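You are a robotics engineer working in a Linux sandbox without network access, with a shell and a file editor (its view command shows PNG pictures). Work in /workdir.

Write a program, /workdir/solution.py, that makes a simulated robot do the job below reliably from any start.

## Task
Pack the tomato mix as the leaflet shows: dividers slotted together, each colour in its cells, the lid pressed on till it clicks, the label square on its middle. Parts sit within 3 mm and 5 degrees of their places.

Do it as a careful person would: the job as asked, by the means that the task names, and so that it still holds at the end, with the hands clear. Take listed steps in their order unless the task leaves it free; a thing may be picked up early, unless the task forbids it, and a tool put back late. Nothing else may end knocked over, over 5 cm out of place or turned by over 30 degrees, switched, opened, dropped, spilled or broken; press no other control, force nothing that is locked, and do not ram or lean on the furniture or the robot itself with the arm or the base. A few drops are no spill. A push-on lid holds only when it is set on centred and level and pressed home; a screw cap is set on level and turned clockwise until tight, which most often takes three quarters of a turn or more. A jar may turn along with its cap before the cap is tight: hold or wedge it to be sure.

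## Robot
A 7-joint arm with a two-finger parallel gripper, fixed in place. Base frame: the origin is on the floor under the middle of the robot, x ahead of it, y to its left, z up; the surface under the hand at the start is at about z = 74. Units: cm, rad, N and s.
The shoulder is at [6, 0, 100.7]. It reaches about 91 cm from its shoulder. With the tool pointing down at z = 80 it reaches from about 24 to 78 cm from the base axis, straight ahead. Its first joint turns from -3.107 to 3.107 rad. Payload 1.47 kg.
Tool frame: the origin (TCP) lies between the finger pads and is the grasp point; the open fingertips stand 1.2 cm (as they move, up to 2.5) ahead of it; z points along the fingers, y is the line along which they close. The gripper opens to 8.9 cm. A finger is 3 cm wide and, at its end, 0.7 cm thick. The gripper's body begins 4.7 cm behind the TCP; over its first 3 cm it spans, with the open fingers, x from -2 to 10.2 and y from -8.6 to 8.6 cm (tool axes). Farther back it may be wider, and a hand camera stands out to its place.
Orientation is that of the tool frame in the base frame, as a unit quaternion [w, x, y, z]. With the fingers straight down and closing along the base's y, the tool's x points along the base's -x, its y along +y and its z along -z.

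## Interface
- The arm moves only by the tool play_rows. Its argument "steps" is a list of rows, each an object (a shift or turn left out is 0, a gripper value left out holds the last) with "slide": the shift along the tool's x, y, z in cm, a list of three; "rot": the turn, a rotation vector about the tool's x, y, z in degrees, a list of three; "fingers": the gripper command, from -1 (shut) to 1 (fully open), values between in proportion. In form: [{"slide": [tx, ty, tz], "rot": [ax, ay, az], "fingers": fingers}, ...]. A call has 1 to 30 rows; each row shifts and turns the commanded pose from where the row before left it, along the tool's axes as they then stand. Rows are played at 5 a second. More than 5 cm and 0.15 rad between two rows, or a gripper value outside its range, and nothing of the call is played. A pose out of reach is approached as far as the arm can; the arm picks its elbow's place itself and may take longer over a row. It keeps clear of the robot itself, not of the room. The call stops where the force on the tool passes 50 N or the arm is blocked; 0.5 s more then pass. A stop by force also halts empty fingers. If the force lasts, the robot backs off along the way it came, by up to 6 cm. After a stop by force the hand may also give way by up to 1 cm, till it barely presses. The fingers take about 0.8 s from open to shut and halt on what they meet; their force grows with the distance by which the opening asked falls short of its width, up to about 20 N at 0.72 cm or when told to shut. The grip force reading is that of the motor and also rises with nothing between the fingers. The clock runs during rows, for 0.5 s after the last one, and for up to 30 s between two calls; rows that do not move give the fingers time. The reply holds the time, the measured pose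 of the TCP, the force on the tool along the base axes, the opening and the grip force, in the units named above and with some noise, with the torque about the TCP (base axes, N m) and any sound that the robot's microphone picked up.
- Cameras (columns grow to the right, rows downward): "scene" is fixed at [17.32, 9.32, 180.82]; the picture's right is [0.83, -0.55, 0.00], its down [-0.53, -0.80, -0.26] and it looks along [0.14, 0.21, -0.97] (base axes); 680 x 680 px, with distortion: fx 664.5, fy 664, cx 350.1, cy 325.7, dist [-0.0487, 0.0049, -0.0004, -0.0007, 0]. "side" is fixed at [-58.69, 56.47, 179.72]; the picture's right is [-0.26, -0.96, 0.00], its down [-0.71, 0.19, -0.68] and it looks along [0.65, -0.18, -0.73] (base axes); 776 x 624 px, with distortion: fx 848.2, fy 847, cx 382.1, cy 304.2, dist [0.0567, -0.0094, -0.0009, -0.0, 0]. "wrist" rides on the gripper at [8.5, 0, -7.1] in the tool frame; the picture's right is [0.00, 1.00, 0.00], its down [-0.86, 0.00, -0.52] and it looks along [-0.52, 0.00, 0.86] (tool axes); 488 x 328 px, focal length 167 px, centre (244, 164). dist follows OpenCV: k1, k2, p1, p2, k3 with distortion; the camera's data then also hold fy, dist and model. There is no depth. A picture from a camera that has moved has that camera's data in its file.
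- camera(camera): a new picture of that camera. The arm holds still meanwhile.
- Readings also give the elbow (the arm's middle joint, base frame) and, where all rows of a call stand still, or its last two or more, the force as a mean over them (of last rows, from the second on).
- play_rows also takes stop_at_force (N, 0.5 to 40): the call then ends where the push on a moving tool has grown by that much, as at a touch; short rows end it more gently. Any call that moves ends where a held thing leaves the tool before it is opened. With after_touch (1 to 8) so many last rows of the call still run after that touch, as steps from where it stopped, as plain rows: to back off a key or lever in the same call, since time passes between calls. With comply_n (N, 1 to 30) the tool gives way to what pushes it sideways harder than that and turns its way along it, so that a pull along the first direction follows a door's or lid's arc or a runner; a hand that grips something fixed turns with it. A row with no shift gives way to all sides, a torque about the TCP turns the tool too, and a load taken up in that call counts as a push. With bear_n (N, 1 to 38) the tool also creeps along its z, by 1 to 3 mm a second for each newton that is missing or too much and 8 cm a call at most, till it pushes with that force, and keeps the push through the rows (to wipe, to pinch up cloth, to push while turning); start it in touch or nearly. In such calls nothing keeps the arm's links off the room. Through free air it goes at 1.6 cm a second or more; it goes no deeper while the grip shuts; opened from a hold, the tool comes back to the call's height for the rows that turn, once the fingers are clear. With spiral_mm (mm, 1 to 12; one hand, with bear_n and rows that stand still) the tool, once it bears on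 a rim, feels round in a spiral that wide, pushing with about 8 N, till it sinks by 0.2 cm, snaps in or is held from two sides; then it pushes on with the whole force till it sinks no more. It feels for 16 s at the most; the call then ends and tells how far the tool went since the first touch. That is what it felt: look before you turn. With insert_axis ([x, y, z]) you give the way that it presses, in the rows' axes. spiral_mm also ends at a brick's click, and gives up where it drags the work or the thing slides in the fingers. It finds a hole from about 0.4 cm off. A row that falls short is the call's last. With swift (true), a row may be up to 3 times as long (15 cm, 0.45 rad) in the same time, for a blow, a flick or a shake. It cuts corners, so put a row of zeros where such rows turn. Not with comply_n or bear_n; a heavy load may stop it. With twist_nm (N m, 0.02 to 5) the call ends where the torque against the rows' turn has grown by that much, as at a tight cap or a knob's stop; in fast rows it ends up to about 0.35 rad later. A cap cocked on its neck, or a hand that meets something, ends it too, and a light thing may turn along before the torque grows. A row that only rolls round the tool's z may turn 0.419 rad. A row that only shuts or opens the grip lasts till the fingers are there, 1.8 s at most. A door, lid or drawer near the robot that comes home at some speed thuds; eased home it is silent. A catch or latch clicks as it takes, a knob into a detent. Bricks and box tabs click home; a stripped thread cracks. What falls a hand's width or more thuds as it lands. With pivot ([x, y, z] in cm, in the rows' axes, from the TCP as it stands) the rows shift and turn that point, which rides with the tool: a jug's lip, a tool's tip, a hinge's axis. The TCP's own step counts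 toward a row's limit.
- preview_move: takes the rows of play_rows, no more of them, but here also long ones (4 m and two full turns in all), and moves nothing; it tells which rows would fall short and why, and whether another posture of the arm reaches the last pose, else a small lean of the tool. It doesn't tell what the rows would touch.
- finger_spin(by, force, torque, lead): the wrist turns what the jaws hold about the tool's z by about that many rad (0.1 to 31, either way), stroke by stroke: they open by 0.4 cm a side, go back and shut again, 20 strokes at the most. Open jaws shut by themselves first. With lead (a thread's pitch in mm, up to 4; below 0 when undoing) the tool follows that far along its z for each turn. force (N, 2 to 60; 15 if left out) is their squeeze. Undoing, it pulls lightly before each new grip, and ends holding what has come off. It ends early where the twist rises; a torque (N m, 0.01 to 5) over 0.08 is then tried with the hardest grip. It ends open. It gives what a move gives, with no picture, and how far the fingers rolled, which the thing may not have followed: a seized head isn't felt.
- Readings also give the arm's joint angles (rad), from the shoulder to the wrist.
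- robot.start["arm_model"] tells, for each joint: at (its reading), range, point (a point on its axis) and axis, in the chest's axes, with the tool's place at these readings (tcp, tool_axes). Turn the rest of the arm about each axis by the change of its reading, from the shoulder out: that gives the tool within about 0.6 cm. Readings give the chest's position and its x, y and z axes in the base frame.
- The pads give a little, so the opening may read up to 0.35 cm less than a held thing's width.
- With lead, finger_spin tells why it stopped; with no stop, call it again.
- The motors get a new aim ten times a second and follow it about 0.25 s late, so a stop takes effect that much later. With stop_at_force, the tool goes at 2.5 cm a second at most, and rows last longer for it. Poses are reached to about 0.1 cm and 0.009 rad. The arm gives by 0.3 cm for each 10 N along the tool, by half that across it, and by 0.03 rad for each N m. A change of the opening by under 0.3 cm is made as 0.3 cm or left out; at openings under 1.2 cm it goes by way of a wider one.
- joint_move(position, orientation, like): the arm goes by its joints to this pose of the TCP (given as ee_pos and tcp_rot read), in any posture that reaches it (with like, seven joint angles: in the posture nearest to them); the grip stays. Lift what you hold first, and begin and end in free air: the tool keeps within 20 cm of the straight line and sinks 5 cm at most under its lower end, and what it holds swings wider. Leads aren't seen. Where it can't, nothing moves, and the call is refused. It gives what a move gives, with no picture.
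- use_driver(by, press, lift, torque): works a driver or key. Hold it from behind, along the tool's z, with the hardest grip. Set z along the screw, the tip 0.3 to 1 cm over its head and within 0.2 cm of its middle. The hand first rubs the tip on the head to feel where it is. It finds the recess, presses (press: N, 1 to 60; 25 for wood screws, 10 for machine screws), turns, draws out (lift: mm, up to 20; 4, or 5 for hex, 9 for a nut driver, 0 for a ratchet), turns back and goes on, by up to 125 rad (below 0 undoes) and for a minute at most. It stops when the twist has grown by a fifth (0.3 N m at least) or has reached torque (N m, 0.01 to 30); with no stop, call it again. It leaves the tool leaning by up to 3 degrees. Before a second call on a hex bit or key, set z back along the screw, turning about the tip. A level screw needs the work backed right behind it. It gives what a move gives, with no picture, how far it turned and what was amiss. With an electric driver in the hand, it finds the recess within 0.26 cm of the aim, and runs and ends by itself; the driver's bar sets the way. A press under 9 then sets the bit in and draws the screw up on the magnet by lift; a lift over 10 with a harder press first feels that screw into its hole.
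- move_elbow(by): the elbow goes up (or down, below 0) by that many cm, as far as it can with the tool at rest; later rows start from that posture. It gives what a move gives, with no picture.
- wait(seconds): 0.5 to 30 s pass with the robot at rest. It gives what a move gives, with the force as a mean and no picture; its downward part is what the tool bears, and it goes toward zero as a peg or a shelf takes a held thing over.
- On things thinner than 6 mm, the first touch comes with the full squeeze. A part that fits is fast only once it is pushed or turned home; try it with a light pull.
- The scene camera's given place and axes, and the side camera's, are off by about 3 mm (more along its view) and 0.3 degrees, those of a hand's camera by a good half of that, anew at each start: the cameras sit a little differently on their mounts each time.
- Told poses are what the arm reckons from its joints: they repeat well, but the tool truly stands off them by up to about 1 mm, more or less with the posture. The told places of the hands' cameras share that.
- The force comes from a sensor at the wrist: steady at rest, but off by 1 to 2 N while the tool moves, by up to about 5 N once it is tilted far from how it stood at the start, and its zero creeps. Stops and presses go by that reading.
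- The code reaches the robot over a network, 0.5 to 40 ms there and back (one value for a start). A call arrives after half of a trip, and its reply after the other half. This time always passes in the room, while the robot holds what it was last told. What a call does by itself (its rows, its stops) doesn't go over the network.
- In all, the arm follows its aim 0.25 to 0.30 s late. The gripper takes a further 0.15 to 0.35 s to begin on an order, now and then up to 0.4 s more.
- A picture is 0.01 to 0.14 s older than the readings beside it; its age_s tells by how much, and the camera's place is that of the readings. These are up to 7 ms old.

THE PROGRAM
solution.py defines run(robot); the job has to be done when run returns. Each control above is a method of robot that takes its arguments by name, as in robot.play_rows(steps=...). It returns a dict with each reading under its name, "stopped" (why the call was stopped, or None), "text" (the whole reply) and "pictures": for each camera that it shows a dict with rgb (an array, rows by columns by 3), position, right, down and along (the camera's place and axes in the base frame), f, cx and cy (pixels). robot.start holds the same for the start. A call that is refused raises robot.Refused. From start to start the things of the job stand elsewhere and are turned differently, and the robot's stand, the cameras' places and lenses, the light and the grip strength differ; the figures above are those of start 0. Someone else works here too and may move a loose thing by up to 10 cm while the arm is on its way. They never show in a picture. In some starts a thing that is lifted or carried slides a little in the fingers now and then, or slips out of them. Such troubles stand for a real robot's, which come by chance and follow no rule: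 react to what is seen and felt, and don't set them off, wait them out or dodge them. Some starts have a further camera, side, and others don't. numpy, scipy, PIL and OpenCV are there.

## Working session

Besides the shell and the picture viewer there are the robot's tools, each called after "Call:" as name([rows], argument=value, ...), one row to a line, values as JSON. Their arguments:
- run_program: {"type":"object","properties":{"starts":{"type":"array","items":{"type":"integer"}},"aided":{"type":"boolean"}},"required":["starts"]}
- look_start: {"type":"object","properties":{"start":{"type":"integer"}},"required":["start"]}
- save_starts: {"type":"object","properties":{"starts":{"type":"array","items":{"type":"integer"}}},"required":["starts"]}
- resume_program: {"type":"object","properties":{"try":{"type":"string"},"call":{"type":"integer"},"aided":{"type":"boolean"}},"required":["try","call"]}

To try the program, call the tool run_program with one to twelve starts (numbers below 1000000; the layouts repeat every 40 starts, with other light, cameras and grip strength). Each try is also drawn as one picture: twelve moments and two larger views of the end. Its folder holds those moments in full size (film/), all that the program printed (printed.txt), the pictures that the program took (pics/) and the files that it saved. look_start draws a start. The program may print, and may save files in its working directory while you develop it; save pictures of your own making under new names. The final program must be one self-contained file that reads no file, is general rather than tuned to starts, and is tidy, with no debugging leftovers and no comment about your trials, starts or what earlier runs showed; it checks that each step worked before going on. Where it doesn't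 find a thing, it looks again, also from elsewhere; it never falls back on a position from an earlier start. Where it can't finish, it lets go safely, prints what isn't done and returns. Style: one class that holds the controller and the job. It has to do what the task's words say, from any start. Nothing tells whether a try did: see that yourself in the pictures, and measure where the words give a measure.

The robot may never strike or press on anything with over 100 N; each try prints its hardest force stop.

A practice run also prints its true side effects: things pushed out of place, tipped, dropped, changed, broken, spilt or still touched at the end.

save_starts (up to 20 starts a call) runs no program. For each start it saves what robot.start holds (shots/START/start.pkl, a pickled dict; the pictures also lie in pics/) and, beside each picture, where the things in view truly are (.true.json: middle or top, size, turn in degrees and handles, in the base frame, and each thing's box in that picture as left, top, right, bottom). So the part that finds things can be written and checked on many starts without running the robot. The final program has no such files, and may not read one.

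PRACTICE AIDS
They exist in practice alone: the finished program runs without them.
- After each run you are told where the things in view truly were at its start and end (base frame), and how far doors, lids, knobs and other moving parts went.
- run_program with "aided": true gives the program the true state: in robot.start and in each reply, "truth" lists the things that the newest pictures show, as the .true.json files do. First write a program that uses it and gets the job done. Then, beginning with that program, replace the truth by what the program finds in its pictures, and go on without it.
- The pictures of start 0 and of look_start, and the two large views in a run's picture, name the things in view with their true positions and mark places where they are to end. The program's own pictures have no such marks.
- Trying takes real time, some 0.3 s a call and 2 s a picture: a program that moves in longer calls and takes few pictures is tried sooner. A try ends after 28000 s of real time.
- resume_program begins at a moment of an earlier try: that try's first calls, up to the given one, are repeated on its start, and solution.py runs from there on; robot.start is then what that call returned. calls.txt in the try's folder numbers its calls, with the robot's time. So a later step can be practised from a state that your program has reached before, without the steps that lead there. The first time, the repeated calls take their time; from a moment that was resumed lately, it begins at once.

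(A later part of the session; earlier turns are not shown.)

```bash
cd /workdir && sed -n 560,1100p solution.py
```

```text
    def spot_punnet(self, pic, near, radius):
        def features(rgb, seen):
            return np.dstack([(self.tint(rgb) < -0.2) & seen, (rgb.min(2) > 1.3) & seen])

        def score(layers, box):
            blue, white = cv2.split(layers)
            ring = (box(white, 24, 14) * 336 - box(white, 20, 10) * 200) / 136
            return 2 * box(blue, 20, 10) - box(blue, 24, 14) * 1.68 + 0.5 * box(blue, 18, 8) + 0.5 * ring

        value, place, heading = self.sweep(pic, at_height(near, RIM - 1.5), radius, 13, 0.4,
                                           np.radians(np.arange(0, 180, 5)), features, score)
        return (at_height(place, RIM), heading) if value > 0.8 else None

    def fit_punnet(self, pics, guess, calibrate=False):
        """The rim's (x, y, heading); with calibrate also the wrist camera's error on its mount."""
        body = corners((-PUNNET[0] / 2, PUNNET[0] / 2), (-PUNNET[1] / 2, PUNNET[1] / 2), (0, -PUNNET[2]))

        def shape(x, pic):
            vertices = self.placed(body, x, RIM)
            if calibrate:
                local = (vertices - pic.origin) @ pic.R - x[3:6]
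                vertices = pic.origin + local @ turn(x[6:]) @ pic.R.T
            return vertices

        extra = ([0.17] * 3 + [0.003] * 3) * calibrate
        return self.fit_outline(pics, shape, [*guess] + [0] * len(extra), [1, 1, 0.1] + extra,
                                self.blue, 0.3, body[:, 2] == 0)

    def spot_leaflet(self, pic):
        """The middle and heading of the leaflet's white foot, from which it leans back."""
        width = LEAFLET[0]

        def score(white, box):
            beside = sum(box(white, 2, 3, u=k * (width / 2 + 2), v=1.5) for k in (-1, 1))
            return box(white, width, 3, v=1.5) - box(white, width, 2, v=-1.5) - 0.2 * beside

        value, foot, heading = self.sweep(
            pic, self.on_punnet(0, 23, TABLE), 15, 25, 0.5, self.punnet[2] + np.radians(np.arange(-30, 31, 2)),
            lambda rgb, seen: (rgb.min(2) > 1.5) & seen, score)
        return (foot, heading) if value > 0.3 else None

    def spot_divider(self, pic, near, radius, length, z, headings=None):
        """Place and heading of the bright top edge of a divider of that length at height z."""
        def features(rgb, seen):
            card = (rgb[..., 1] > 0.55 * rgb[..., 0]) & (self.tint(rgb) < 0.45)
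            return np.clip(-self.blue(rgb), 0, 0.6) * np.where(card, 1, 0.3) * seen

        def score(warm, box):
            thirds = [box(warm, length / 3, 0.3, u=k * length / 3) for k in (-1, 0, 1)]
            flanks = np.maximum(box(warm, length, 0.5, v=1.6), box(warm, length, 0.5, v=-1.6))
            beside = (box(warm, length, 0.2, v=0.6) + box(warm, length, 0.2, v=-0.6)) / 2
            beyond = sum(box(warm, 2, 0.3, u=k * (length / 2 + 1.2)) for k in (-1, 1))
            return (np.mean(thirds, 0) + np.min(thirds, 0)) / 2 - 0.6 * (flanks + beyond) - 0.3 * beside

        if headings is None:
            headings = np.radians(np.arange(0, 180, 2.5 if length == LONG else 4))
        value, place, heading = self.sweep(pic, at_height(near, z), radius, length / 2 + 2.5,
                                           0.15 if radius < 15 else 0.2, headings, features, score)
        return (place, heading) if value > 0.12 else None

    def fit_divider(self, pic, place, heading, length):
        """The exact middle and heading of a divider's top edge, seen from straight above it."""
        res = 0.04
        for half in (0.6, 0.35):
            rgb, seen = self.ortho(pic, place, heading, (length / 2 + 1.2, half), res)
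            warm = np.clip(-self.blue(rgb), 0, None)
            v, u = ((np.arange(n) - n // 2) * res for n in warm.shape)
            ridge = np.clip(warm - 0.5 * warm.max(0), 0, None) + 1e-6
            good = (np.abs(u) < length / 2 - 0.6) & seen[np.abs(v) < 0.2].all(0) & (warm.max(0) > 0.25)
            if good.sum() * res < 0.7 * length:
                return None
            slope, offset = np.polyfit(u[good], (v @ ridge / ridge.sum(0))[good], 1)
            place, heading = place + offset * unit(heading + QUARTER), heading + slope
        way = unit(heading) * np.sign(unit(heading) @ pic.R[:, 0])
        end = self.card_end(pic, place, way, length / 2, 1.2)
        return None if end is None else (place + way * (end - length / 2), heading)

    def card_end(self, pic, start, way, expected, reach):
        """How far from start along way the line of a divider ends in the picture."""
        s = expected + np.arange(-reach - 0.5, reach + 0.5, 0.02)
        side = np.cross(way, UP)
        points = start + s[None, :, None] * way + np.linspace(-0.25, 0.25, 11)[:, None, None] * side
        rgb, seen = self.sample(pic, self.project(pic, points).reshape(11, -1, 2))
        tint = np.clip(self.tint(cv2.blur(rgb, (1, 3))).max(0), 0, 0.25)
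        drop = np.convolve(tint, np.r_[-np.ones(12), np.ones(12)] / 12, 'same')
        drop[:25] = drop[-25:] = 0
        k = int(np.argmax(drop))
        if drop[k] < 0.08 or not seen[5, k - 10:k + 10].all():
            return None
        near = np.clip(drop[k - 12:k + 13] - 0.6 * drop[k], 0, None)
        return float(s[k - 12:k + 13] @ near / near.sum()) - 0.04

    def card_cover(self, pics, middles, axes, length):
        """For dividers with these middles and axes (along, across, up): how well each covers what shows
        as card, with none round it, and how large it looks. Its pictures need their card layer."""
        half = np.array([length, 0, DIVIDER_HEIGHT]) / 2
        inner = corners(np.linspace(-0.98, 0.98, 12), (0,), (-0.85, -0.3, 0.3, 0.85)) * half
        outer = np.r_[corners(np.linspace(-1, 1, 6), (0,), (-1.3, 1.3)) * half,
                      corners((-half[0] - 0.4, half[0] + 0.4), (0,), (-1, 0, 1))]
        points = middles[:, None] + np.r_[inner, outer] @ axes.transpose(0, 2, 1)
        cover, size = 0.0, 0.0
        for pic in pics:
            card = self.lookup(pic, pic.card, points)
            sight = middles - pic.origin
            area = np.abs(np.sum(sight * axes[..., 1], 1)) / np.linalg.norm(sight, axis=1) ** 3
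            cover += area * (card[:, :len(inner)].mean(1) - 0.7 * np.maximum(card[:, len(inner):], 0).mean(1))
            size += area
        return cover, size

    def hide_floor(self, pics, near):
        """The floor beyond the table's edge may have the colour of card, but over a wider stretch than a divider."""
        res, half, middle = 0.5, 30, at_height(near, TABLE)
        views = [self.ortho(pic, middle, 0.0, (half, half), res) for pic in pics]
        warm = np.uint8(np.all([(self.tint(rgb) > 0.06) | ~seen for rgb, seen in views], 0))
        floor = cv2.dilate(cv2.erode(warm, np.ones((13, 13))), np.ones((15, 15)))
        square = corners((-5, 5), (-5, 5), (0,))
        for pic in pics:
            warp = cv2.getPerspectiveTransform(np.float32((square[:, :2] + half) / res),
                                               np.float32(self.project(pic, middle + square)))
            pic.free[cv2.warpPerspective(floor, warp, pic.free.shape[::-1], flags=cv2.INTER_NEAREST) > 0] = 0

    def mark_card(self, pics):
        """Adds a layer to the pictures: 1 for card, below 0 for anything else, 0 out of plain view."""
        for pic in pics:
            tint = self.tint(cv2.GaussianBlur(pic.rgb, (0, 0), 0.6))
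            pic.card = np.float32(np.clip(np.minimum(tint - 0.1, 0.55 - tint) / 0.05, -0.7, 1) * pic.free)

    def fit_card(self, pics, near, length):
        """The middle and axes of a divider that lies anyhow near a point, or None."""
        def merit(middles, axes):
            cover, size = self.card_cover(pics, middles, axes, length)
            lowest = middles[:, 2] - np.abs(axes[:, 2]) @ [length / 2, 0.1, DIVIDER_HEIGHT / 2]
            return cover - size * np.abs(lowest - np.clip(lowest, TABLE - 0.1, RIM + 1))

        middles = at_height(near, TABLE) + self.random.uniform((-14, -14, 0), (14, 14, 7), (200, 1000, 3))
        card = np.sum([self.lookup(pic, pic.card, middles) for pic in pics], 0)
        middles = np.resize(middles.reshape(-1, 3)[np.argsort(-card.ravel())[:600]], (12000, 3))
        middle, axes = self.fit_pose(merit, middles, (QUARTER, 0.6), [2, 0.7, 0.7, 0.5, 2 / length, 2 / length])
        cover, size = self.card_cover(pics, middle[None], axes[None], length)
        return (middle, axes) if cover > 0.4 * size else None

    def top_edge_up(self, pics, middle, axes, length):
        """Turns a divider's axes so that the last points to its top edge, which its slots tell:
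        the long one is slotted from the top, the short ones from the bottom."""
        slots = (-PITCH, 0, PITCH) if length == LONG else (0,)
        gaps = np.zeros(2)
        for pic, slot in product(pics, slots):
            points = middle + corners(slot + np.linspace(-0.8, 0.8, 33), (0,), (-1, -0.6, 0.6, 1)) @ axes.T
            rgb, seen = self.sample(pic, self.project(pic, points).reshape(33, 4, 2))
            tint = self.tint(rgb).reshape(33, 2, 2).mean(2)
            if seen.all():
                gaps += np.clip(np.minimum(tint[:6].mean(0), tint[-6:].mean(0)) - tint[6:-6].min(0), 0, None)
        return axes if (gaps[1] > gaps[0]) == (length == LONG) else axes * [1, -1, -1]

    @staticmethod
    def colour_of(rgb):
        hue = (rgb[..., 1] - rgb[..., 2]) / np.maximum(rgb[..., 0] - rgb[..., 2], 0.05)
        return np.array(['red', 'orange', 'yellow', 'green'])[np.digitize(hue, (0.16, 0.58, 1.12))]

    def colour_at(self, pic, place):
        return self.colour_of(np.median(self.ortho(pic, place, 0.0, (0.6, 0.6), 0.3)[0], (0, 1)))

    @staticmethod
    def vivid(rgb):
        top = rgb[..., :2].max(-1)
        return top - rgb[..., 2] > np.maximum(0.45 * top, 0.4)

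    def locate_tomatoes(self, pics, near, colour):
        """The middles of the tomatoes of one colour, each at the height at which the pictures agree on it."""
        res, heights = 0.15, np.arange(TABLE + 1.5, RIM + 2.6, 0.15)
        disc = np.float32(np.hypot(*np.mgrid[-14:15, -14:15]) * res < 2.1)
        votes = []
        for z in heights:
            views = [self.ortho(pic, at_height(near, z), 0.0, (15, 15), res) for pic in pics]
            agreed = np.all([self.vivid(rgb) & (self.colour_of(rgb) == colour) | ~seen for rgb, seen in views], 0)
            agreed &= np.sum([seen for _, seen in views], 0) >= 2
            votes.append(cv2.filter2D(np.float32(agreed), -1, disc * res ** 2))
        votes = np.array(votes)
        z, y, x = np.meshgrid(heights, *[np.arange(-100, 101) * res] * 2, indexing='ij')
        found = []
        while votes.max() > 5.0:
            k = np.unravel_index(np.argmax(votes), votes.shape)
            close = np.hypot(x - x[k], y - y[k]) < 2.8
            peak = close & (votes > 0.93 * votes[k])
            found.append(at_height(near, 0) + [x[peak].mean(), y[peak].mean(), z[peak].mean()])
            votes[close] = 0
        return found

    def spot_tomatoes(self, pic, near, radius, z):
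        """(place, colour) of each round, vivid thing of a tomato's size."""
        res = 0.15
        rgb, seen = self.ortho(pic, at_height(near, z), 0.0, (radius + 3,) * 2, res)
        vivid = np.uint8(self.vivid(rgb) & seen)
        outlines = cv2.findContours(vivid, cv2.RETR_EXTERNAL, cv2.CHAIN_APPROX_SIMPLE)[0]
        depth = cv2.distanceTransform(cv2.drawContours(vivid.copy(), outlines, -1, 1, -1), cv2.DIST_L2, 5) * res
        rows, cols = (np.mgrid[:len(rgb), :len(rgb)] - len(rgb) // 2) * res
        found = []
        while depth.max() > 1.2:
            k = np.unravel_index(np.argmax(cv2.blur(depth, (5, 5))), depth.shape)
            distance = np.hypot(rows - rows[k], cols - cols[k])
            core = (depth > depth[k] - 0.5) & (distance < 2)
            if depth[k] < 2.1 and vivid[(distance > 2.5) & (distance < 3)].mean() < 0.4:
                place = at_height(near, z) + [cols[core].mean(), rows[core].mean(), 0]
                found.append((place, self.colour_of(np.median(rgb[(distance < 1.1) & (vivid > 0)], 0))))
            depth[distance < max(2.4, depth[k] + 1)] = 0
        return found

    def fit_tomato(self, pic, place, axes=None):
        """A tomato's exact middle: in a level plane, or along the given pair of directions."""
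        axes = np.eye(3)[:2] if axes is None else np.array(axes)
        angles = np.arange(36) * np.pi / 18

        def shape(x, pic):
            middle = place + x[:2] @ axes
            sight = middle - pic.origin
            a = np.cross(sight, pic.axes[0])
            b = np.cross(sight, a)
            ring = np.outer(np.cos(angles), a / np.linalg.norm(a)) + np.outer(np.sin(angles), b / np.linalg.norm(b))
            return middle + ring * x[2] / np.sqrt(1 - x[2] ** 2 / (sight @ sight))

        def vivid(rgb):
            top = rgb[..., :2].max(-1)
            return (top - rgb[..., 2]) / (top + 0.6)

        x, share = self.fit_outline([pic], shape, [0, 0, TOMATO], [1, 1, 0.1], vivid, 0.12)
        return place + x[:2] @ axes if share > 0.5 else None

    def spot_lid(self, pic, near, radius, z, headings):
        """The clear lid shows as a rectangle a little brighter than the table round it."""
        def features(rgb, seen):
            level = np.log(np.clip(cv2.GaussianBlur(rgb.mean(2), (0, 0), 0.7), 0.3, 1.9))
            plain = seen & (np.abs(self.tint(cv2.blur(rgb, (3, 3)))) < 0.11)
            return np.dstack([level, plain, plain & (np.abs(level) < 0.35)])

        def score(layers, box):
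            level, plain, table = cv2.split(layers)
            sides = []
            for axis, sign in product((0, 1), (1, -1)):
                def moved(layer, cm):
                    return np.roll(layer, -sign * round(cm / res), 1 - axis)
                step = np.clip(moved(level, -0.45) - moved(level, 0.45), -0.1, 0.15) / 0.15
                step *= moved(table, 0.9) * moved(plain, -0.6)
                size = (0.3, LID[1]) if axis == 0 else (LID[0], 0.3)
                sides.append(moved(box(step, *size), LID[axis] / 2))
            inside = box(np.float32(level > 0.55), 13, 5)
            return (np.mean(sides, 0) + np.sort(sides, 0)[:2].mean(0)) / 2 - 0.5 * inside

        res = 0.25
        value, place, heading = self.sweep(pic, at_height(near, z + 0.4), radius, 13, res, headings, features, score)
        return (at_height(place, z), heading) if value > 0.45 else None

    def fit_lid(self, pic, place, heading):
        """The exact middle of the lid's lower edge, which is level, and its heading."""
        body = corners((-LID[0] / 2, LID[0] / 2), (-LID[1] / 2, LID[1] / 2), (0, SKIRT))
        x, share = self.fit_outline(
            [pic], lambda x, _: self.placed(body, x, place[2]), [*place[:2], heading], [1, 1, 0.1],
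            lambda rgb: np.log(np.clip(rgb.mean(-1), 0.3, 1.45)), 0.1)
        return (at_height(x, place[2]), x[2]) if share > 0.6 else None

    def lid_merit(self, pics, squeeze=1.0):
        """A function that tells how well lids at places and with axes match the thin, bright lines in the pictures.
        In the jaws the lid narrows to the share squeeze of its width."""
        def ring(inset, z):
            half = (np.array(LID[:2]) / 2 - inset) * [1, squeeze]
            return np.r_[corners(np.linspace(-0.9, 0.9, 8) * half[0], (-half[1], half[1]), (z,)),
                         corners((-half[0], half[0]), np.linspace(-0.8, 0.8, 6) * half[1], (z,))]

        def merit(places, axes):
            points = places[:, None] + wire @ axes.transpose(0, 2, 1)
            shown = sum(self.lookup(pic, line, points).mean(1) for pic, line in zip(pics, lines)) / len(pics)
            return shown - 0.05 * np.maximum(TABLE - points[..., 2].min(1), 0)

        wire, lines = np.r_[ring(0.1, SKIRT / 2), ring((LID[1] - BOSS) / 2, LID[2])], []
        for pic in pics:
            level = np.log(np.maximum(cv2.GaussianBlur(pic.rgb.min(2), (0, 0), 0.7), 0.3))
            thin = cv2.morphologyEx(level, cv2.MORPH_TOPHAT, np.ones((5, 5), np.uint8)) > 0.1
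            thin &= (np.abs(self.tint(cv2.blur(pic.rgb, (3, 3)))) < 0.15) & (pic.free > 0)
            lines.append(1 / (1 + cv2.distanceTransform(np.uint8(~thin), cv2.DIST_L2, 3) / 3))
        return merit

    def fit_fallen_lid(self, pics, near):
        """The middle of the lower edge and the axes of a lid that lies or leans anyhow near a point, or None."""
        merit = self.lid_merit(pics)
        places = at_height(near, TABLE) + self.random.uniform((-8, -8, 0), (8, 8, 5), (16000, 3))
        place, axes = self.fit_pose(merit, places, (0.6, 0.4), [2, 2, 1.5, 0.3, 0.2, 0.2])
        return (place, axes) if merit(place[None], axes[None]) > 0.65 else None

    @staticmethod
    def label_print(res):
        """The label's dotted blue band and the white next to it, with the band's middle at v = 0."""
        v, u = np.mgrid[-round(1.0 / res):round(1.0 / res) + 1, -round(2.9 / res):round(2.9 / res) + 1] * res
        rgb = np.zeros(u.shape + (3,), np.float32) + np.float32([0.7, 1.1, 1.7])
        rgb[v > 0.82] = 2.6
        dots = (2.5, 0.6, 0.6), (2.8, 2.3, 0.6), (2.8, 1.4, 0.6), (1.6, 2.2, 0.7)
        for k, colour in enumerate(dots):
            rgb[np.hypot(u - 1.32 * (k - 1.5), v) < 0.55] = colour
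        return cv2.GaussianBlur(rgb, (0, 0), max(0.08 / res, 0.6))

    def spot_label(self, pic, near, radius, z, headings):
        """The label's middle and the heading of its long side, by the row of coloured dots."""
        res = 0.2
        pattern = self.label_print(res)

        def score(rgb, _):
            rows, cols = (n // 2 for n in pattern.shape[:2])
            return np.pad(cv2.matchTemplate(rgb, pattern, cv2.TM_CCOEFF_NORMED), ((rows,), (cols,)))

        value, dots, heading = self.sweep(pic, at_height(near, z), radius + 1.2, 3.5, res, headings,
                                          lambda rgb, seen: rgb * seen[..., None], score)
        return (dots + DOTS * unit(heading + QUARTER), heading) if value > 0.6 else None

    def fit_bent_label(self, pic):
        """How far to the right of and behind its place the label's far strip lies on the lid, or None."""
        strip = corners((-LABEL / 2, LABEL / 2), (HINGE, 3 * HINGE), (0.03,))
        x, share = self.fit_outline([pic], lambda x, _: self.placed(strip + [*x, 0], self.punnet, CLOSED),
                                    [0, 0], [0.5, 0.3], lambda rgb: rgb.min(-1), 0.3, [1, 1, 0, 1])
        return x if share > 0.6 else None

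    def fit_label(self, pic, place, heading):
        """The label's exact middle and heading: where its print matches the picture best."""
        res = 0.05
        pattern = self.label_print(res)
        half = [(n // 2) * res for n in pattern.shape[1::-1]]

        def misfit(x):
            angle = heading + x[2] / 3
            rgb, seen = self.ortho(pic, place + [x[0], x[1], 0] - DOTS * unit(angle + QUARTER), angle, half, res)
            if seen.mean() < 0.3:
                return 1.0
            a, b = (c[seen] - c[seen].mean(0) for c in (rgb, pattern))
            return -np.sum(a * b) / np.sqrt(np.sum(a * a) * np.sum(b * b) + 1e-9)

        simplex = np.r_[np.zeros((1, 3)), 0.12 * np.eye(3)]
        best = minimize(misfit, np.zeros(3), method='Nelder-Mead',
                        options={'initial_simplex': simplex, 'xatol': 0.004, 'fatol': 1e-4})
        return (place + [best.x[0], best.x[1], 0], heading + best.x[2] / 3) if best.fun < -0.75 else None

    # ---------------------------------------------------------------- looking round

    def look(self, camera='wrist'):
        self.read(self.robot.wait(seconds=0.5))
        self.aim = (self.p, self.R)
        return self.prepare(self.robot.camera(camera=camera)['pictures'][camera], camera, self.opening)

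    def lookout(self, aside=0.0):
        """A high pose from which the wrist camera takes in much of the table."""
        heading = self.azimuth(self.centre) + aside
        return self.shoulder + 42 * unit(heading) + 8 * UP, hand(heading, 0.5 * unit(heading))

    def wide_views(self):
        """Pictures of the whole table: the last one from above, a fresh one, then the hand's own."""
        if self.overview is not None:
            yield self.overview
        away = self.azimuth(self.centre) - (1.4 if self.tries % 3 == 2 else 1.8)
        self.swing(self.shoulder + 33 * unit(away) + 5 * UP, hand(away))
        self.overview = self.look('scene')
        self.swing(*self.lookout())
        yield self.overview
        for aside in (0.0, -0.45, -0.9, 0.6):
            self.go(self.lookout(aside))
            yield self.look()

    def find(self, spot, viewpoint, fit, size, region=None):
        """Spots a part from afar, within region (middle and radius) if given, and measures it from close by.
        Gives the last picture, the part's place and its heading."""
        outline = corners((-size[0] / 2, size[0] / 2), (-size[1] / 2, size[1] / 2), (0,))
        for wide in self.wide_views():
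            for _ in range(2):
                part = spot(wide, *region or (self.on_punnet(0, 0, TABLE), 52))
                if part is None:
                    break
                self.blank(wide, self.placed(outline, [*part[0][:2], part[1]], part[0][2]))
                found = self.close_in(spot, viewpoint, fit, part)
                if found is not None:
                    return found
        raise RuntimeError('it is nowhere to be seen')

    def close_in(self, spot, viewpoint, fit, part):
        """Looks from viewpoint(place, heading), and follows the part if it has been moved."""
        for _ in range(4):
            try:
                pose = viewpoint(*part)
            except RuntimeError:
                return None
            if not self.clears_leaflet(*pose):
                return None
            self.travel(*pose, width=OPEN)
            pic = self.look()
            here = spot(pic, part[0], 1.5)
            exact = here and fit(pic, *here)
            if exact and apart(exact[0], part[0]) < 1.5 and abs(wrap(exact[1] - part[1], np.pi)) < 0.12:
                return (pic, *exact)
            moved = exact or spot(pic, part[0], 12)
            if moved is None or not exact and apart(moved[0], part[0]) < 0.2:
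                return None
            part = moved
        return None

    def survey(self, near):
        """Pictures from four sides of a spot, or of the nearest that is within easy reach."""
        near = at_height(near, TABLE + 2) - unit(self.azimuth(near)) * max(0, apart(near, self.shoulder) - 68)
        pics, wound = [], wrap(unhand(self.aim[1])[0] - self.azimuth(self.aim[0]))
        for twist in np.copysign(QUARTER, wound) * np.array([1.5, 0.5, -0.5, -1.5]):
            self.travel(*self.pointing_at(near, 12.0, self.azimuth(near) + twist), width=OPEN)
            pics.append(self.look())
            self.hide_leaflet(pics[-1])
        return pics

    def search(self, spot, elsewhere):
        """Looks for a fallen part along its trail and then elsewhere. Gives what spot(pics, near) makes of it."""
        surveyed = []
        for near in self.trail[::-1] + elsewhere:
            if all(apart(near, other) > 6 for other in surveyed):
                surveyed.append(near)
                found = spot(self.survey(near), near)
                if found is not None and apart(found[0], near) > 4:
                    found = spot(self.survey(found[0]), found[0])
                if found is not None:
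                    self.trail.append(found[0])
                    return found
        return None

    def on_punnet(self, right, back, z):
        """The point so far to the right of and behind the punnet's middle."""
        heading = self.punnet[2]
        return at_height(self.punnet, z) + right * unit(heading) + back * unit(heading + QUARTER)

    def from_punnet(self, points):
        """How far points lie to the right of and behind the punnet's middle."""
        return (points - at_height(self.punnet, 0)) @ turn(UP * self.punnet[2])[:, :2]

    def hide_lookalikes(self, pic):
        """What is packed already, and the leaflet's drawings, must not pass for parts."""
        self.blank(pic, self.placed(corners((-10, 10), (-5.1, 5.1), (0, -4)), self.punnet, RIM))
        self.hide_leaflet(pic)

    def hide_leaflet(self, pic):
        if self.leaflet is not None:
            foot, heading = self.leaflet
            board = np.array([[side, up, up] for side in (-0.5, 0.5) for up in (0.04, 1)]) * LEAFLET
            self.blank(pic, foot + board @ turn(UP * heading).T)

    def find_punnet(self):
        """Measures the punnet from four sides, which also shows how the wrist camera really sits."""
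        self.mount_error = np.zeros(6)
        self.swing(*self.lookout())
        self.look()
        for wide in self.wide_views():
            found = self.spot_punnet(wide, self.centre, 40)
            if found is None:
                continue
            place = found[0]
            heading = self.easy(place, found[1] + QUARTER) - QUARTER
            pics = []
            for twist, z in ((0, 16), (QUARTER, 22), (QUARTER, 13), (np.pi, 16)):
                self.go((at_height(place, TABLE + z), hand(heading + twist)))
                pics.append(self.look())
            found = self.spot_punnet(pics[1], place, 10)
            if found is None:
                continue
            guess = [*found[0][:2], heading + wrap(found[1] - heading, np.pi)]
            x, share = self.fit_punnet(pics, self.fit_punnet(pics[1:2], guess)[0], calibrate=True)
            if share > 0.6:
                self.punnet, self.mount_error = x[:3], x[3:]
                self.leaflet = self.spot_leaflet(wide)
                return
        raise RuntimeError('the punnet is nowhere to be seen')

    def follow_punnet(self, *pics, trust=1.0):
        """The punnet has some play in its nest, so it is measured again before each placing.
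        A small change is taken over only by the share trust. Gives the rim as these pictures show it."""
        rim, share = self.fit_punnet(pics, self.punnet)
        if share < 0.25:
            self.punnet = None
            raise RuntimeError('the punnet is not where it was')
        if share < 0.5:
            return self.punnet
        self.punnet = rim if apart(rim, self.punnet) > 0.4 else self.punnet + trust * (rim - self.punnet)
        return rim

    # ---------------------------------------------------------------- dividers

    def divider_viewpoint(self, length, place, heading):
        """The pose that puts the wrist camera into a divider's plane, between its ends."""
        heading = self.easy(place, heading)
        back, height = (0.0, 8.4) if length == LONG else (5.0, 6.0)
        return self.in_plane(place - back * unit(heading), height, heading, place[2] + height - self.mount[2])[0]

    def take_divider(self, length):
        def spot(pic, near, radius):
            self.hide_lookalikes(pic)
            return self.spot_divider(pic, near, radius, length, RACKED)

        rack = (self.slot[0], 26) if self.seated and not self.tries else None
        _, place, heading = self.find(spot, partial(self.divider_viewpoint, length),
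                                      partial(self.fit_divider, length=length), (length, 2), rack)
        heading = self.easy(place, heading)
        self.slot = (place, heading)
        (p, R), upright = self.in_plane(place - UP * BITE[length], TIP, heading, RACKED - DIVIDER_HEIGHT + 0.4)
        self.pinch(p, R, 2.2, 0.0, (0.1, 0.6))
        self.hold(place, heading, upright)
        self.go(self.aim[0] + R @ upright[1].T @ UP * 5, step=1.5)

    def check_held_divider(self, pic, length):
        """Measures how the divider sits along the fingers by the end that the camera sees."""
        place, heading = self.held()
        way = unit(heading)
        beyond = (pic.origin - place) @ way > length / 2
        end = self.card_end(pic, place - UP * DIVIDER_HEIGHT * beyond, way, length / 2, 1.2)
        if end is None and not self.tries:
            raise RuntimeError('it does not sit right in the fingers')
        slid = 0.0 if end is None else end - length / 2 + 0.2 * beyond
        self.hold(place + way * slid * (1.0 if abs(slid) > 0.25 else 0.5), heading)

    def slot_heading(self, length):
        return self.easy(self.on_punnet(0, 0, 0), self.punnet[2] + QUARTER * (length == SHORT))

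    def divider_is_in(self, length, right):
        heading, seat = self.slot_heading(length), self.on_punnet(right, 0, SEATED)
        self.travel(*self.divider_viewpoint(length, seat, heading), height=SEATED + 6, width=OPEN)
        pic = self.look()
        self.follow_punnet(pic)
        seat = self.on_punnet(right, 0, SEATED)
        found = self.spot_divider(pic, seat, 1.0, length, SEATED, heading + np.radians([-4, -2, 0, 2, 4]))
        return found is not None and abs((found[0] - seat) @ unit(heading + QUARTER)) < 0.35

    def insert_divider(self, length, right):
        """Lowers the held divider between the punnet's ribs, feeling for them if it meets an edge."""
        heading, above = self.slot_heading(length), RIM + DIVIDER_HEIGHT
        self.travel(*self.carrying(self.on_punnet(right, 0, above + 1.5), heading), step=3.0)
        pic = self.look()
        self.follow_punnet(pic)
        self.check_held_divider(pic, length)
        heading += wrap(self.punnet[2] - heading, QUARTER)
        lowest = SEATED + 0.5 * (1 if length == SHORT else -1)
        for along, aside in ((0, 0), (-0.15, 0), (0.15, 0), (0, 0.15), (0, -0.15), (-0.3, 0), (0.3, 0)):
            top = self.on_punnet(right, 0, above + 0.4) + along * unit(heading) + aside * unit(heading + QUARTER)
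            self.go(self.carrying(top, heading), step=1.0)
            self.lower(self.carrying(at_height(top, lowest), heading)[0][2])
            if self.held()[0][2] < SEATED + 1.5:
                self.release(1.4)
```

```bash
cd /workdir && sed -n 1100,1400p solution.py
```

```text
                self.release(1.4)
                self.rise(2.2, step=1.0)
                return
            self.go(self.carrying(top, heading), step=1.0)
        raise RuntimeError('it does not go in')

    def set_divider(self, length, right):
        """Puts a divider in and presses it down, which also tells whether it is seated."""
        if not (self.tries and self.divider_is_in(length, right)):
            if not (self.tries and self.retrieve_divider(length)):
                self.take_divider(length)
            self.insert_divider(length, right)
        self.go((self.on_punnet(right, 0, SEATED + 1.8 + TIP), hand(self.slot_heading(length))), width=0.0)
        self.jaws(0.0)
        self.lower(SEATED + TIP - 0.5, step=0.3)
        if self.p[2] > SEATED + TIP + 0.3:
            raise RuntimeError('it stands too high')
        self.rise(2.0)
        if not self.divider_is_in(length, right):
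            raise RuntimeError('it is not seen in its place')
        self.seated.append((length, right))

    # ---------------------------------------------------------------- a divider that has fallen

    def racked(self, middle, axes):
        """Whether a divider stands in a slot of the rack."""
        place, heading = self.slot
        along, aside, up = (middle - place) @ turn(UP * heading)
        return (axes[2, 2] > 0.95 and abs(axes[:, 1] @ unit(heading)) < 0.1 and abs(up + DIVIDER_HEIGHT / 2) < 0.5
                and abs(along) < 4 and abs(aside) < 3.5 * RACK_PITCH and abs(wrap(aside, RACK_PITCH)) < 0.6)

    def spot_fallen_divider(self, length, pics, near):
        """The middle and axes of the divider that is neither seated nor waiting in the rack, or None."""
        def body(size, top, heading):
            box = corners((-size / 2 - 0.3, size / 2 + 0.3), (-0.3, 0.3), (0.2, -DIVIDER_HEIGHT))
            return self.placed(box, [*top[:2], heading], top[2])

        self.hide_floor(pics, near)
        self.mark_card(pics)
        others = [body(size, self.on_punnet(right, 0, SEATED), self.slot_heading(size)) for size, right in self.seated]
        place, heading = self.slot
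        for k in (-3, -2, -1, 1, 2, 3):
            top = place + k * RACK_PITCH * unit(heading + QUARTER)
            cover, size = self.card_cover(pics, (top - UP * DIVIDER_HEIGHT / 2)[None], turn(UP * heading)[None], SHORT)
            if cover > 0.25 * size:
                others.append(body(SHORT, top, heading))
        for pic, other in product(pics, others):
            self.blank(pic, other)
        self.mark_card(pics)
        found = self.fit_card(pics, near, length)
        return found and (found[0], self.top_edge_up(pics, *found, length))

    def pinch_fallen(self, middle, R, length, flat):
        """Pinches a fallen divider by its edges or its faces, wherever along it the fingers have room.
        Gives how far from its middle that is along the tool's x, or None."""
        width, squeeze, holds = (4.0, 2.7, (2.8, 3.3)) if flat else (1.8, 0.0, (0.1, 0.6))
        beyond = 0.6 if flat else 1.2 - DIVIDER_HEIGHT / 2
        offsets = (length / 2 - 0.6) * np.array([0, 0.4, -0.4, 0.9, -0.9])
        for along in np.roll(offsets, 1 - self.tries):
            p = middle + R[:, 0] * along - R[:, 2] * (self.tip(width) - beyond)
            self.travel(p - R[:, 2] * 4.5, R, height=RIM + 5, width=width)
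            self.jaws(width)
            self.go(p, step=0.25, touch=3.0)
            if (p - self.p) @ R[:, 2] < 0.9 and holds[0] < self.jaws(squeeze) < holds[1]:
                self.taken_at = (self.aim[0], R, width)
                self.hold(middle, 0.0)
                self.rise(5.0, step=1.0)
                if self.opening < holds[0]:
                    self.release(width)
                    raise RuntimeError('it slipped out of the fingers')
                return along
            self.jaws(width)
            self.go(p - R[:, 2] * 4.5)
        return None

    def drag_clear(self, middle, axes):
        """Slides a flat divider away from the nearest wall: in turn by its face and with the fingers astride it."""
        right, back = self.from_punnet(middle)
        offset = middle - min(self.punnet, self.slot[0], key=partial(apart, middle))
        if abs(right) < PUNNET[0] / 2 and abs(back) < PUNNET[1] / 2 or back < -STAND - 2:
            offset = -offset
        way, width = unit(heading_of(axes[:, 2])), 0.0 if self.tries % 2 else 4.0
        self.travel(middle + UP * (TIP + 4.5), hand(self.easy(middle, heading_of(axes[:, 0]))), width=width)
        self.jaws(width)
        self.lower(middle[2] + TIP - 1.0, force=3.0)
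        rows = [{'slide': (0.25 * np.sign(way @ offset) * way @ self.R).tolist()}] * 12
        self.read(self.robot.play_rows(steps=rows, bear_n=4, comply_n=8))
        self.aim = (self.p, self.R)
        self.rise(5.0)

    def scoop_corner(self):
        """A corner of the punnet that the hand can come at sideways: its point, and the heading into it."""
        for back, right in product((-1, 1), (1, -1)):
            apex = self.on_punnet(right * PUNNET[0] / 2, back * PUNNET[1] / 2, RIM)
            heading = self.punnet[2] + np.arctan2(-back, -right)
            if all(self.reaches(apex - unit(heading) * out + UP * up, sideways(heading, SCOOP))
                   for out, up in ((2, 1), (6, 6))):
                return apex, heading
        raise RuntimeError('no corner of the punnet is in reach')

    def scoop_divider(self, edge, heading):
        """Slips a finger under the top edge of a divider that lies level, tips it up and takes it by its faces."""
        R = sideways(heading, SCOOP)
        under = R[:, 1] * -np.sign(R[2, 1])

        def pose(inward, up, width=2.0):
            return edge + unit(heading) * inward + UP * up - R[:, 2] * TIP - under * width / 2, R

        self.travel(*pose(-2.0, 1.0), width=2.0)
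        self.go(pose(-0.8, -0.95), pose(0.6, -0.95), step=0.5)
        self.go(pose(0.6, -0.5), pose(0.7, 0.15), pose(1.0, 0.85), pose(1.35, 1.2), step=0.25)
        for width in (1.3, 0.0):
            self.go(pose(1.35, 1.2, max(width, 0.4)), width=width)
        self.rise(3.0, step=1.0)
        if not 0.1 < self.opening < 0.6:
            raise RuntimeError('the fingers missed it')
        self.hold(edge, 0.0)

    def stand_divider(self, length, along):
        """Stands the divider on the table before the punnet and takes it anew, level and by its middle."""
        top = self.on_punnet(0, -STAND, TABLE + DIVIDER_HEIGHT)
        heading = self.easy(top, self.punnet[2])
        p, R = top + UP * (TIP - BITE[length]), hand(heading)
        self.taken_at = (p, R, 1.4)
        self.travel(p + unit(heading) * along + UP * 2.5, R, step=2.0)
        self.lower(p[2] - 0.8)
        self.release(1.3)
        self.go(p, step=0.5)
        if not 0.1 < self.jaws(0.0) < 0.6:
            raise RuntimeError('the fingers missed it')
        self.hold(top, heading)
        self.rise(5.0, step=1.5)

    def turn_up_divider(self, along, top_side):
        """Lays a divider held by its edges over a corner of the punnet, where a finger gets under its top edge."""
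        apex, inward = self.scoop_corner()
        edge = apex - 0.8 * unit(inward)
        R = hand(inward - QUARTER * top_side)
        self.travel(edge + unit(inward) * DIVIDER_HEIGHT / 2 + R[:, 0] * along + UP * (TIP + 1.5), R, step=2.0)
        self.lower(RIM + TIP - 0.5, force=2.5)
        self.release(3.8)
        self.rise(3.0, step=1.0)
        self.scoop_divider(edge, inward)

    def topple_divider(self, along):
        """Lets a divider held upside down fall flat on the table."""
        R = sideways(self.punnet[2] + QUARTER, QUARTER - SCOOP)
        p = self.on_punnet(0, -STAND + 1.5, TABLE) + R[:, 0] * along - R[:, 2] * (TIP + 1.8)
        self.travel(p + UP * 1.5, R, step=2.0)
        self.lower(p[2] - 0.3, force=2.5)
        self.release(1.8)
        self.go(self.aim[0] - R[:, 2] * 2.5, step=0.5)

    def retrieve_divider(self, length):
        """Takes up a divider that has fallen, however it lies, and tells whether there was one."""
        middle = self.on_punnet(0, 0, 0)
        found = self.slot and self.search(partial(self.spot_fallen_divider, length),
                                          [(self.slot[0] + middle) / 2, middle, self.slot[0]])
        if found is None or self.racked(*found):
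            return False
        middle, axes = found
        flat = abs(axes[2, 1]) > abs(axes[2, 2])
        down = axes[:, 1 if flat else 2] * -np.sign(axes[2, 1 if flat else 2])
        x = axes[:, 0] * np.sign(axes[:, 0] @ unit(self.azimuth(middle)))
        R = hand(heading_of(x)) if flat and down[2] < -0.985 else np.column_stack([x, np.cross(down, x), down])
        along = self.pinch_fallen(middle, R, length, flat)
        if along is None:
            if flat:
                self.drag_clear(middle, axes)
            raise RuntimeError('the fingers find no room round it')
        if flat:
            self.turn_up_divider(along, np.sign(R[:, 1] @ axes[:, 2]))
        elif axes[2, 2] < 0:
            self.topple_divider(along)
            raise RuntimeError('it stood upside down')
        self.stand_divider(length, 0.0 if flat else along)
        return True

    # ---------------------------------------------------------------- tomatoes

    def lift_tomato(self, place, others):
        """Picks a tomato up, with the fingers turned to come down clear of the others and of the punnet."""
        def room(heading):
            pads = self.placed(corners((-1.3, 0, 1.3), (-3.3, 3.3), (0,)), [*place[:2], heading], 0)
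            gaps = [apart(pad, other) - TOMATO for pad in pads for other in others if apart(other, place) > 2]
            if place[2] < RIM:
                gaps += list(np.max(np.abs(self.from_punnet(pads)) - np.array(PUNNET[:2]) / 2, 1) - 0.8)
            return min(gaps + [0.6])

        heading = max(self.azimuth(place) + np.radians([0, 30, -30, 60, -60, 90]), key=room)
        self.pinch(*self.pointing_at(place - UP * 0.3, TIP, heading), 5.4, 3.03, (3.1, 3.9))
        self.hold(place, heading)
        self.rise(5.5, step=1.5)

    def take_tomato(self, colour):
        def spot(pic, near, radius):
            self.hide_lookalikes(pic)
            places = [place for place, seen in self.spot_tomatoes(pic, near, radius, IN_TRAY) if seen == colour]
            return (min(places, key=partial(apart, near)), 0.0) if places else None

        def viewpoint(place, _):
            return self.pointing_at(place - 3 * unit(self.azimuth(place)), 9.0, self.azimuth(place))

        def fit(pic, place, _):
            exact = self.fit_tomato(pic, place)
            return None if exact is None else (exact, 0.0)

        pic, place, _ = self.find(spot, viewpoint, fit, (4.4, 4.4))
        self.lift_tomato(place, [other for other, _ in self.spot_tomatoes(pic, place, 8, IN_TRAY)])

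    def retrieve_tomato(self, colour):
        """Takes up a tomato that has fallen, and tells whether there was one."""
        def cell_colour(place):
            right, back = self.from_punnet(place)
            row, column = int(np.floor(back / PITCH + 1)), int(np.floor(right / PITCH + 2))
            return PLAN[row][column] if 0 <= row < 2 and 0 <= column < 4 and place[2] < IN_CELL + 1.2 else None

        def spot(pics, near):
            places = [place for place in self.locate_tomatoes(pics, near, colour) if cell_colour(place) != colour]
            others = [other for other, _ in self.spot_tomatoes(pics[1], near, 14, IN_TRAY)]
            return (min(places, key=partial(apart, near)), others) if places else None

        found = self.search(spot, [self.on_punnet(0, 0, 0)])
        if found is None:
            return False
        place, others = found
        if cell_colour(place) is not None:
            raise RuntimeError('it lies in a wrong cell, where the fingers have no room')
        self.lift_tomato(place, others)
        return True

    def tomato_in_cell(self, colour, right, back):
        """How far to the right of and behind the cell's middle a tomato of that colour lies, or None."""
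        heading = self.punnet[2] + QUARTER
        self.travel(self.on_punnet(right, back - 5.5, CLEAR - 1), hand(heading), height=CLEAR - 3, width=OPEN)
        pic = self.look()
        rim = self.follow_punnet(pic, trust=0.3)
        cell = self.placed(np.array([right, back - FORWARD, 0]), rim, IN_CELL)
        for place, seen in self.spot_tomatoes(pic, cell, 3, IN_CELL):
            if seen == colour and apart(place, cell) < 1.2:
                exact = self.fit_tomato(pic, place)
                return self.from_punnet(place if exact is None else exact) - self.from_punnet(cell)
        return None

    def centre_tomato(self, right, back, off):
        """Dips the fingertips into the cell on both sides of a tomato and closes them a little."""
        axis = np.argmax(np.abs(off))
        cell, way = self.on_punnet(right, back, SEATED - 0.3 + TIP), self.punnet[2] + QUARTER * axis
        self.travel(cell + 0.15 * np.sign(off[axis]) * unit(way) + 1.2 * UP, hand(self.easy(cell, way + QUARTER)),
                    height=RIM + 4, width=2.6)
        self.jaws(2.6)
        self.lower(cell[2], force=2.0, step=0.15)
        self.go(at_height(cell, self.aim[0][2]), step=0.1)
        self.jaws(2.25)
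        self.jaws(2.6)
        self.rise(3.0, step=1.0)

    def lower_tomato(self, colour, right, back):
        """Lets the held tomato down into its cell, with the fingertips just over the cell's walls."""
        heading = self.punnet[2] + QUARTER
        self.travel(*self.carrying(self.on_punnet(right, back, RIM + 3), heading), height=RIM + 5, step=3.0)
        pic = self.look()
        self.follow_punnet(pic, trust=0.15)
        place, held_heading = self.held()
        exact = self.fit_tomato(pic, place, self.R.T[:2])
        if exact is not None:
            if self.colour_at(pic, exact) != colour:
                raise RuntimeError('the fingers hold one of another colour')
            slid = (exact - place) @ self.R[:, 0]
            self.hold(place + self.R[:, 0] * slid * (1.0 if abs(slid) > 0.35 else 0.5), held_heading)
        p, R = self.carrying(self.on_punnet(right, back, RIM + 1.5), heading)
        self.go((p, R), step=1.0)
        wall = SEATED if abs(right) < PITCH else RIM
        tips = corners((-TIP_HALF, TIP_HALF), (-2.7, 2.7), (TIP,)) @ R.T
        self.lower(wall + 0.15 - tips[:, 2].min(), force=3.0, step=0.3)
        self.release(4.0)
        self.rise(3.0, step=1.5)

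    def pack_tomato(self, row, column):
        """Puts a tomato into its cell, and centres it there if it has come to lie aside."""
        colour, right, back = PLAN[row][column], PITCH * (column - 1.5), PITCH * (row - 0.5)
        if not self.tries or self.tomato_in_cell(colour, right, back) is None:
            if not (self.tries and self.retrieve_tomato(colour)):
                self.take_tomato(colour)
            self.lower_tomato(colour, right, back)
        for nudges_left in range(4, -1, -1):
            off = self.tomato_in_cell(colour, right, back)
            if off is None:
                raise RuntimeError('it is not seen in its cell')
            if np.linalg.norm(off) < 0.2:
                return
            if nudges_left:
                self.centre_tomato(right, back, off)
        print(f'{colour} tomato in row {row + 1}: it stays {np.linalg.norm(off):.2f} cm off the middle of its cell')

    # ---------------------------------------------------------------- the lid

    def lid_grip(self, place, heading, tilt):
        """The most upright, central and square pinch of the lid's raised middle that is in reach."""
        inward = -np.sign(wrap(heading - self.azimuth(place)))
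        options = product((0, 10, 20, 30, 38, 45, 50), (0, 2, 4), (0, 10, 20, 28, 35))
```

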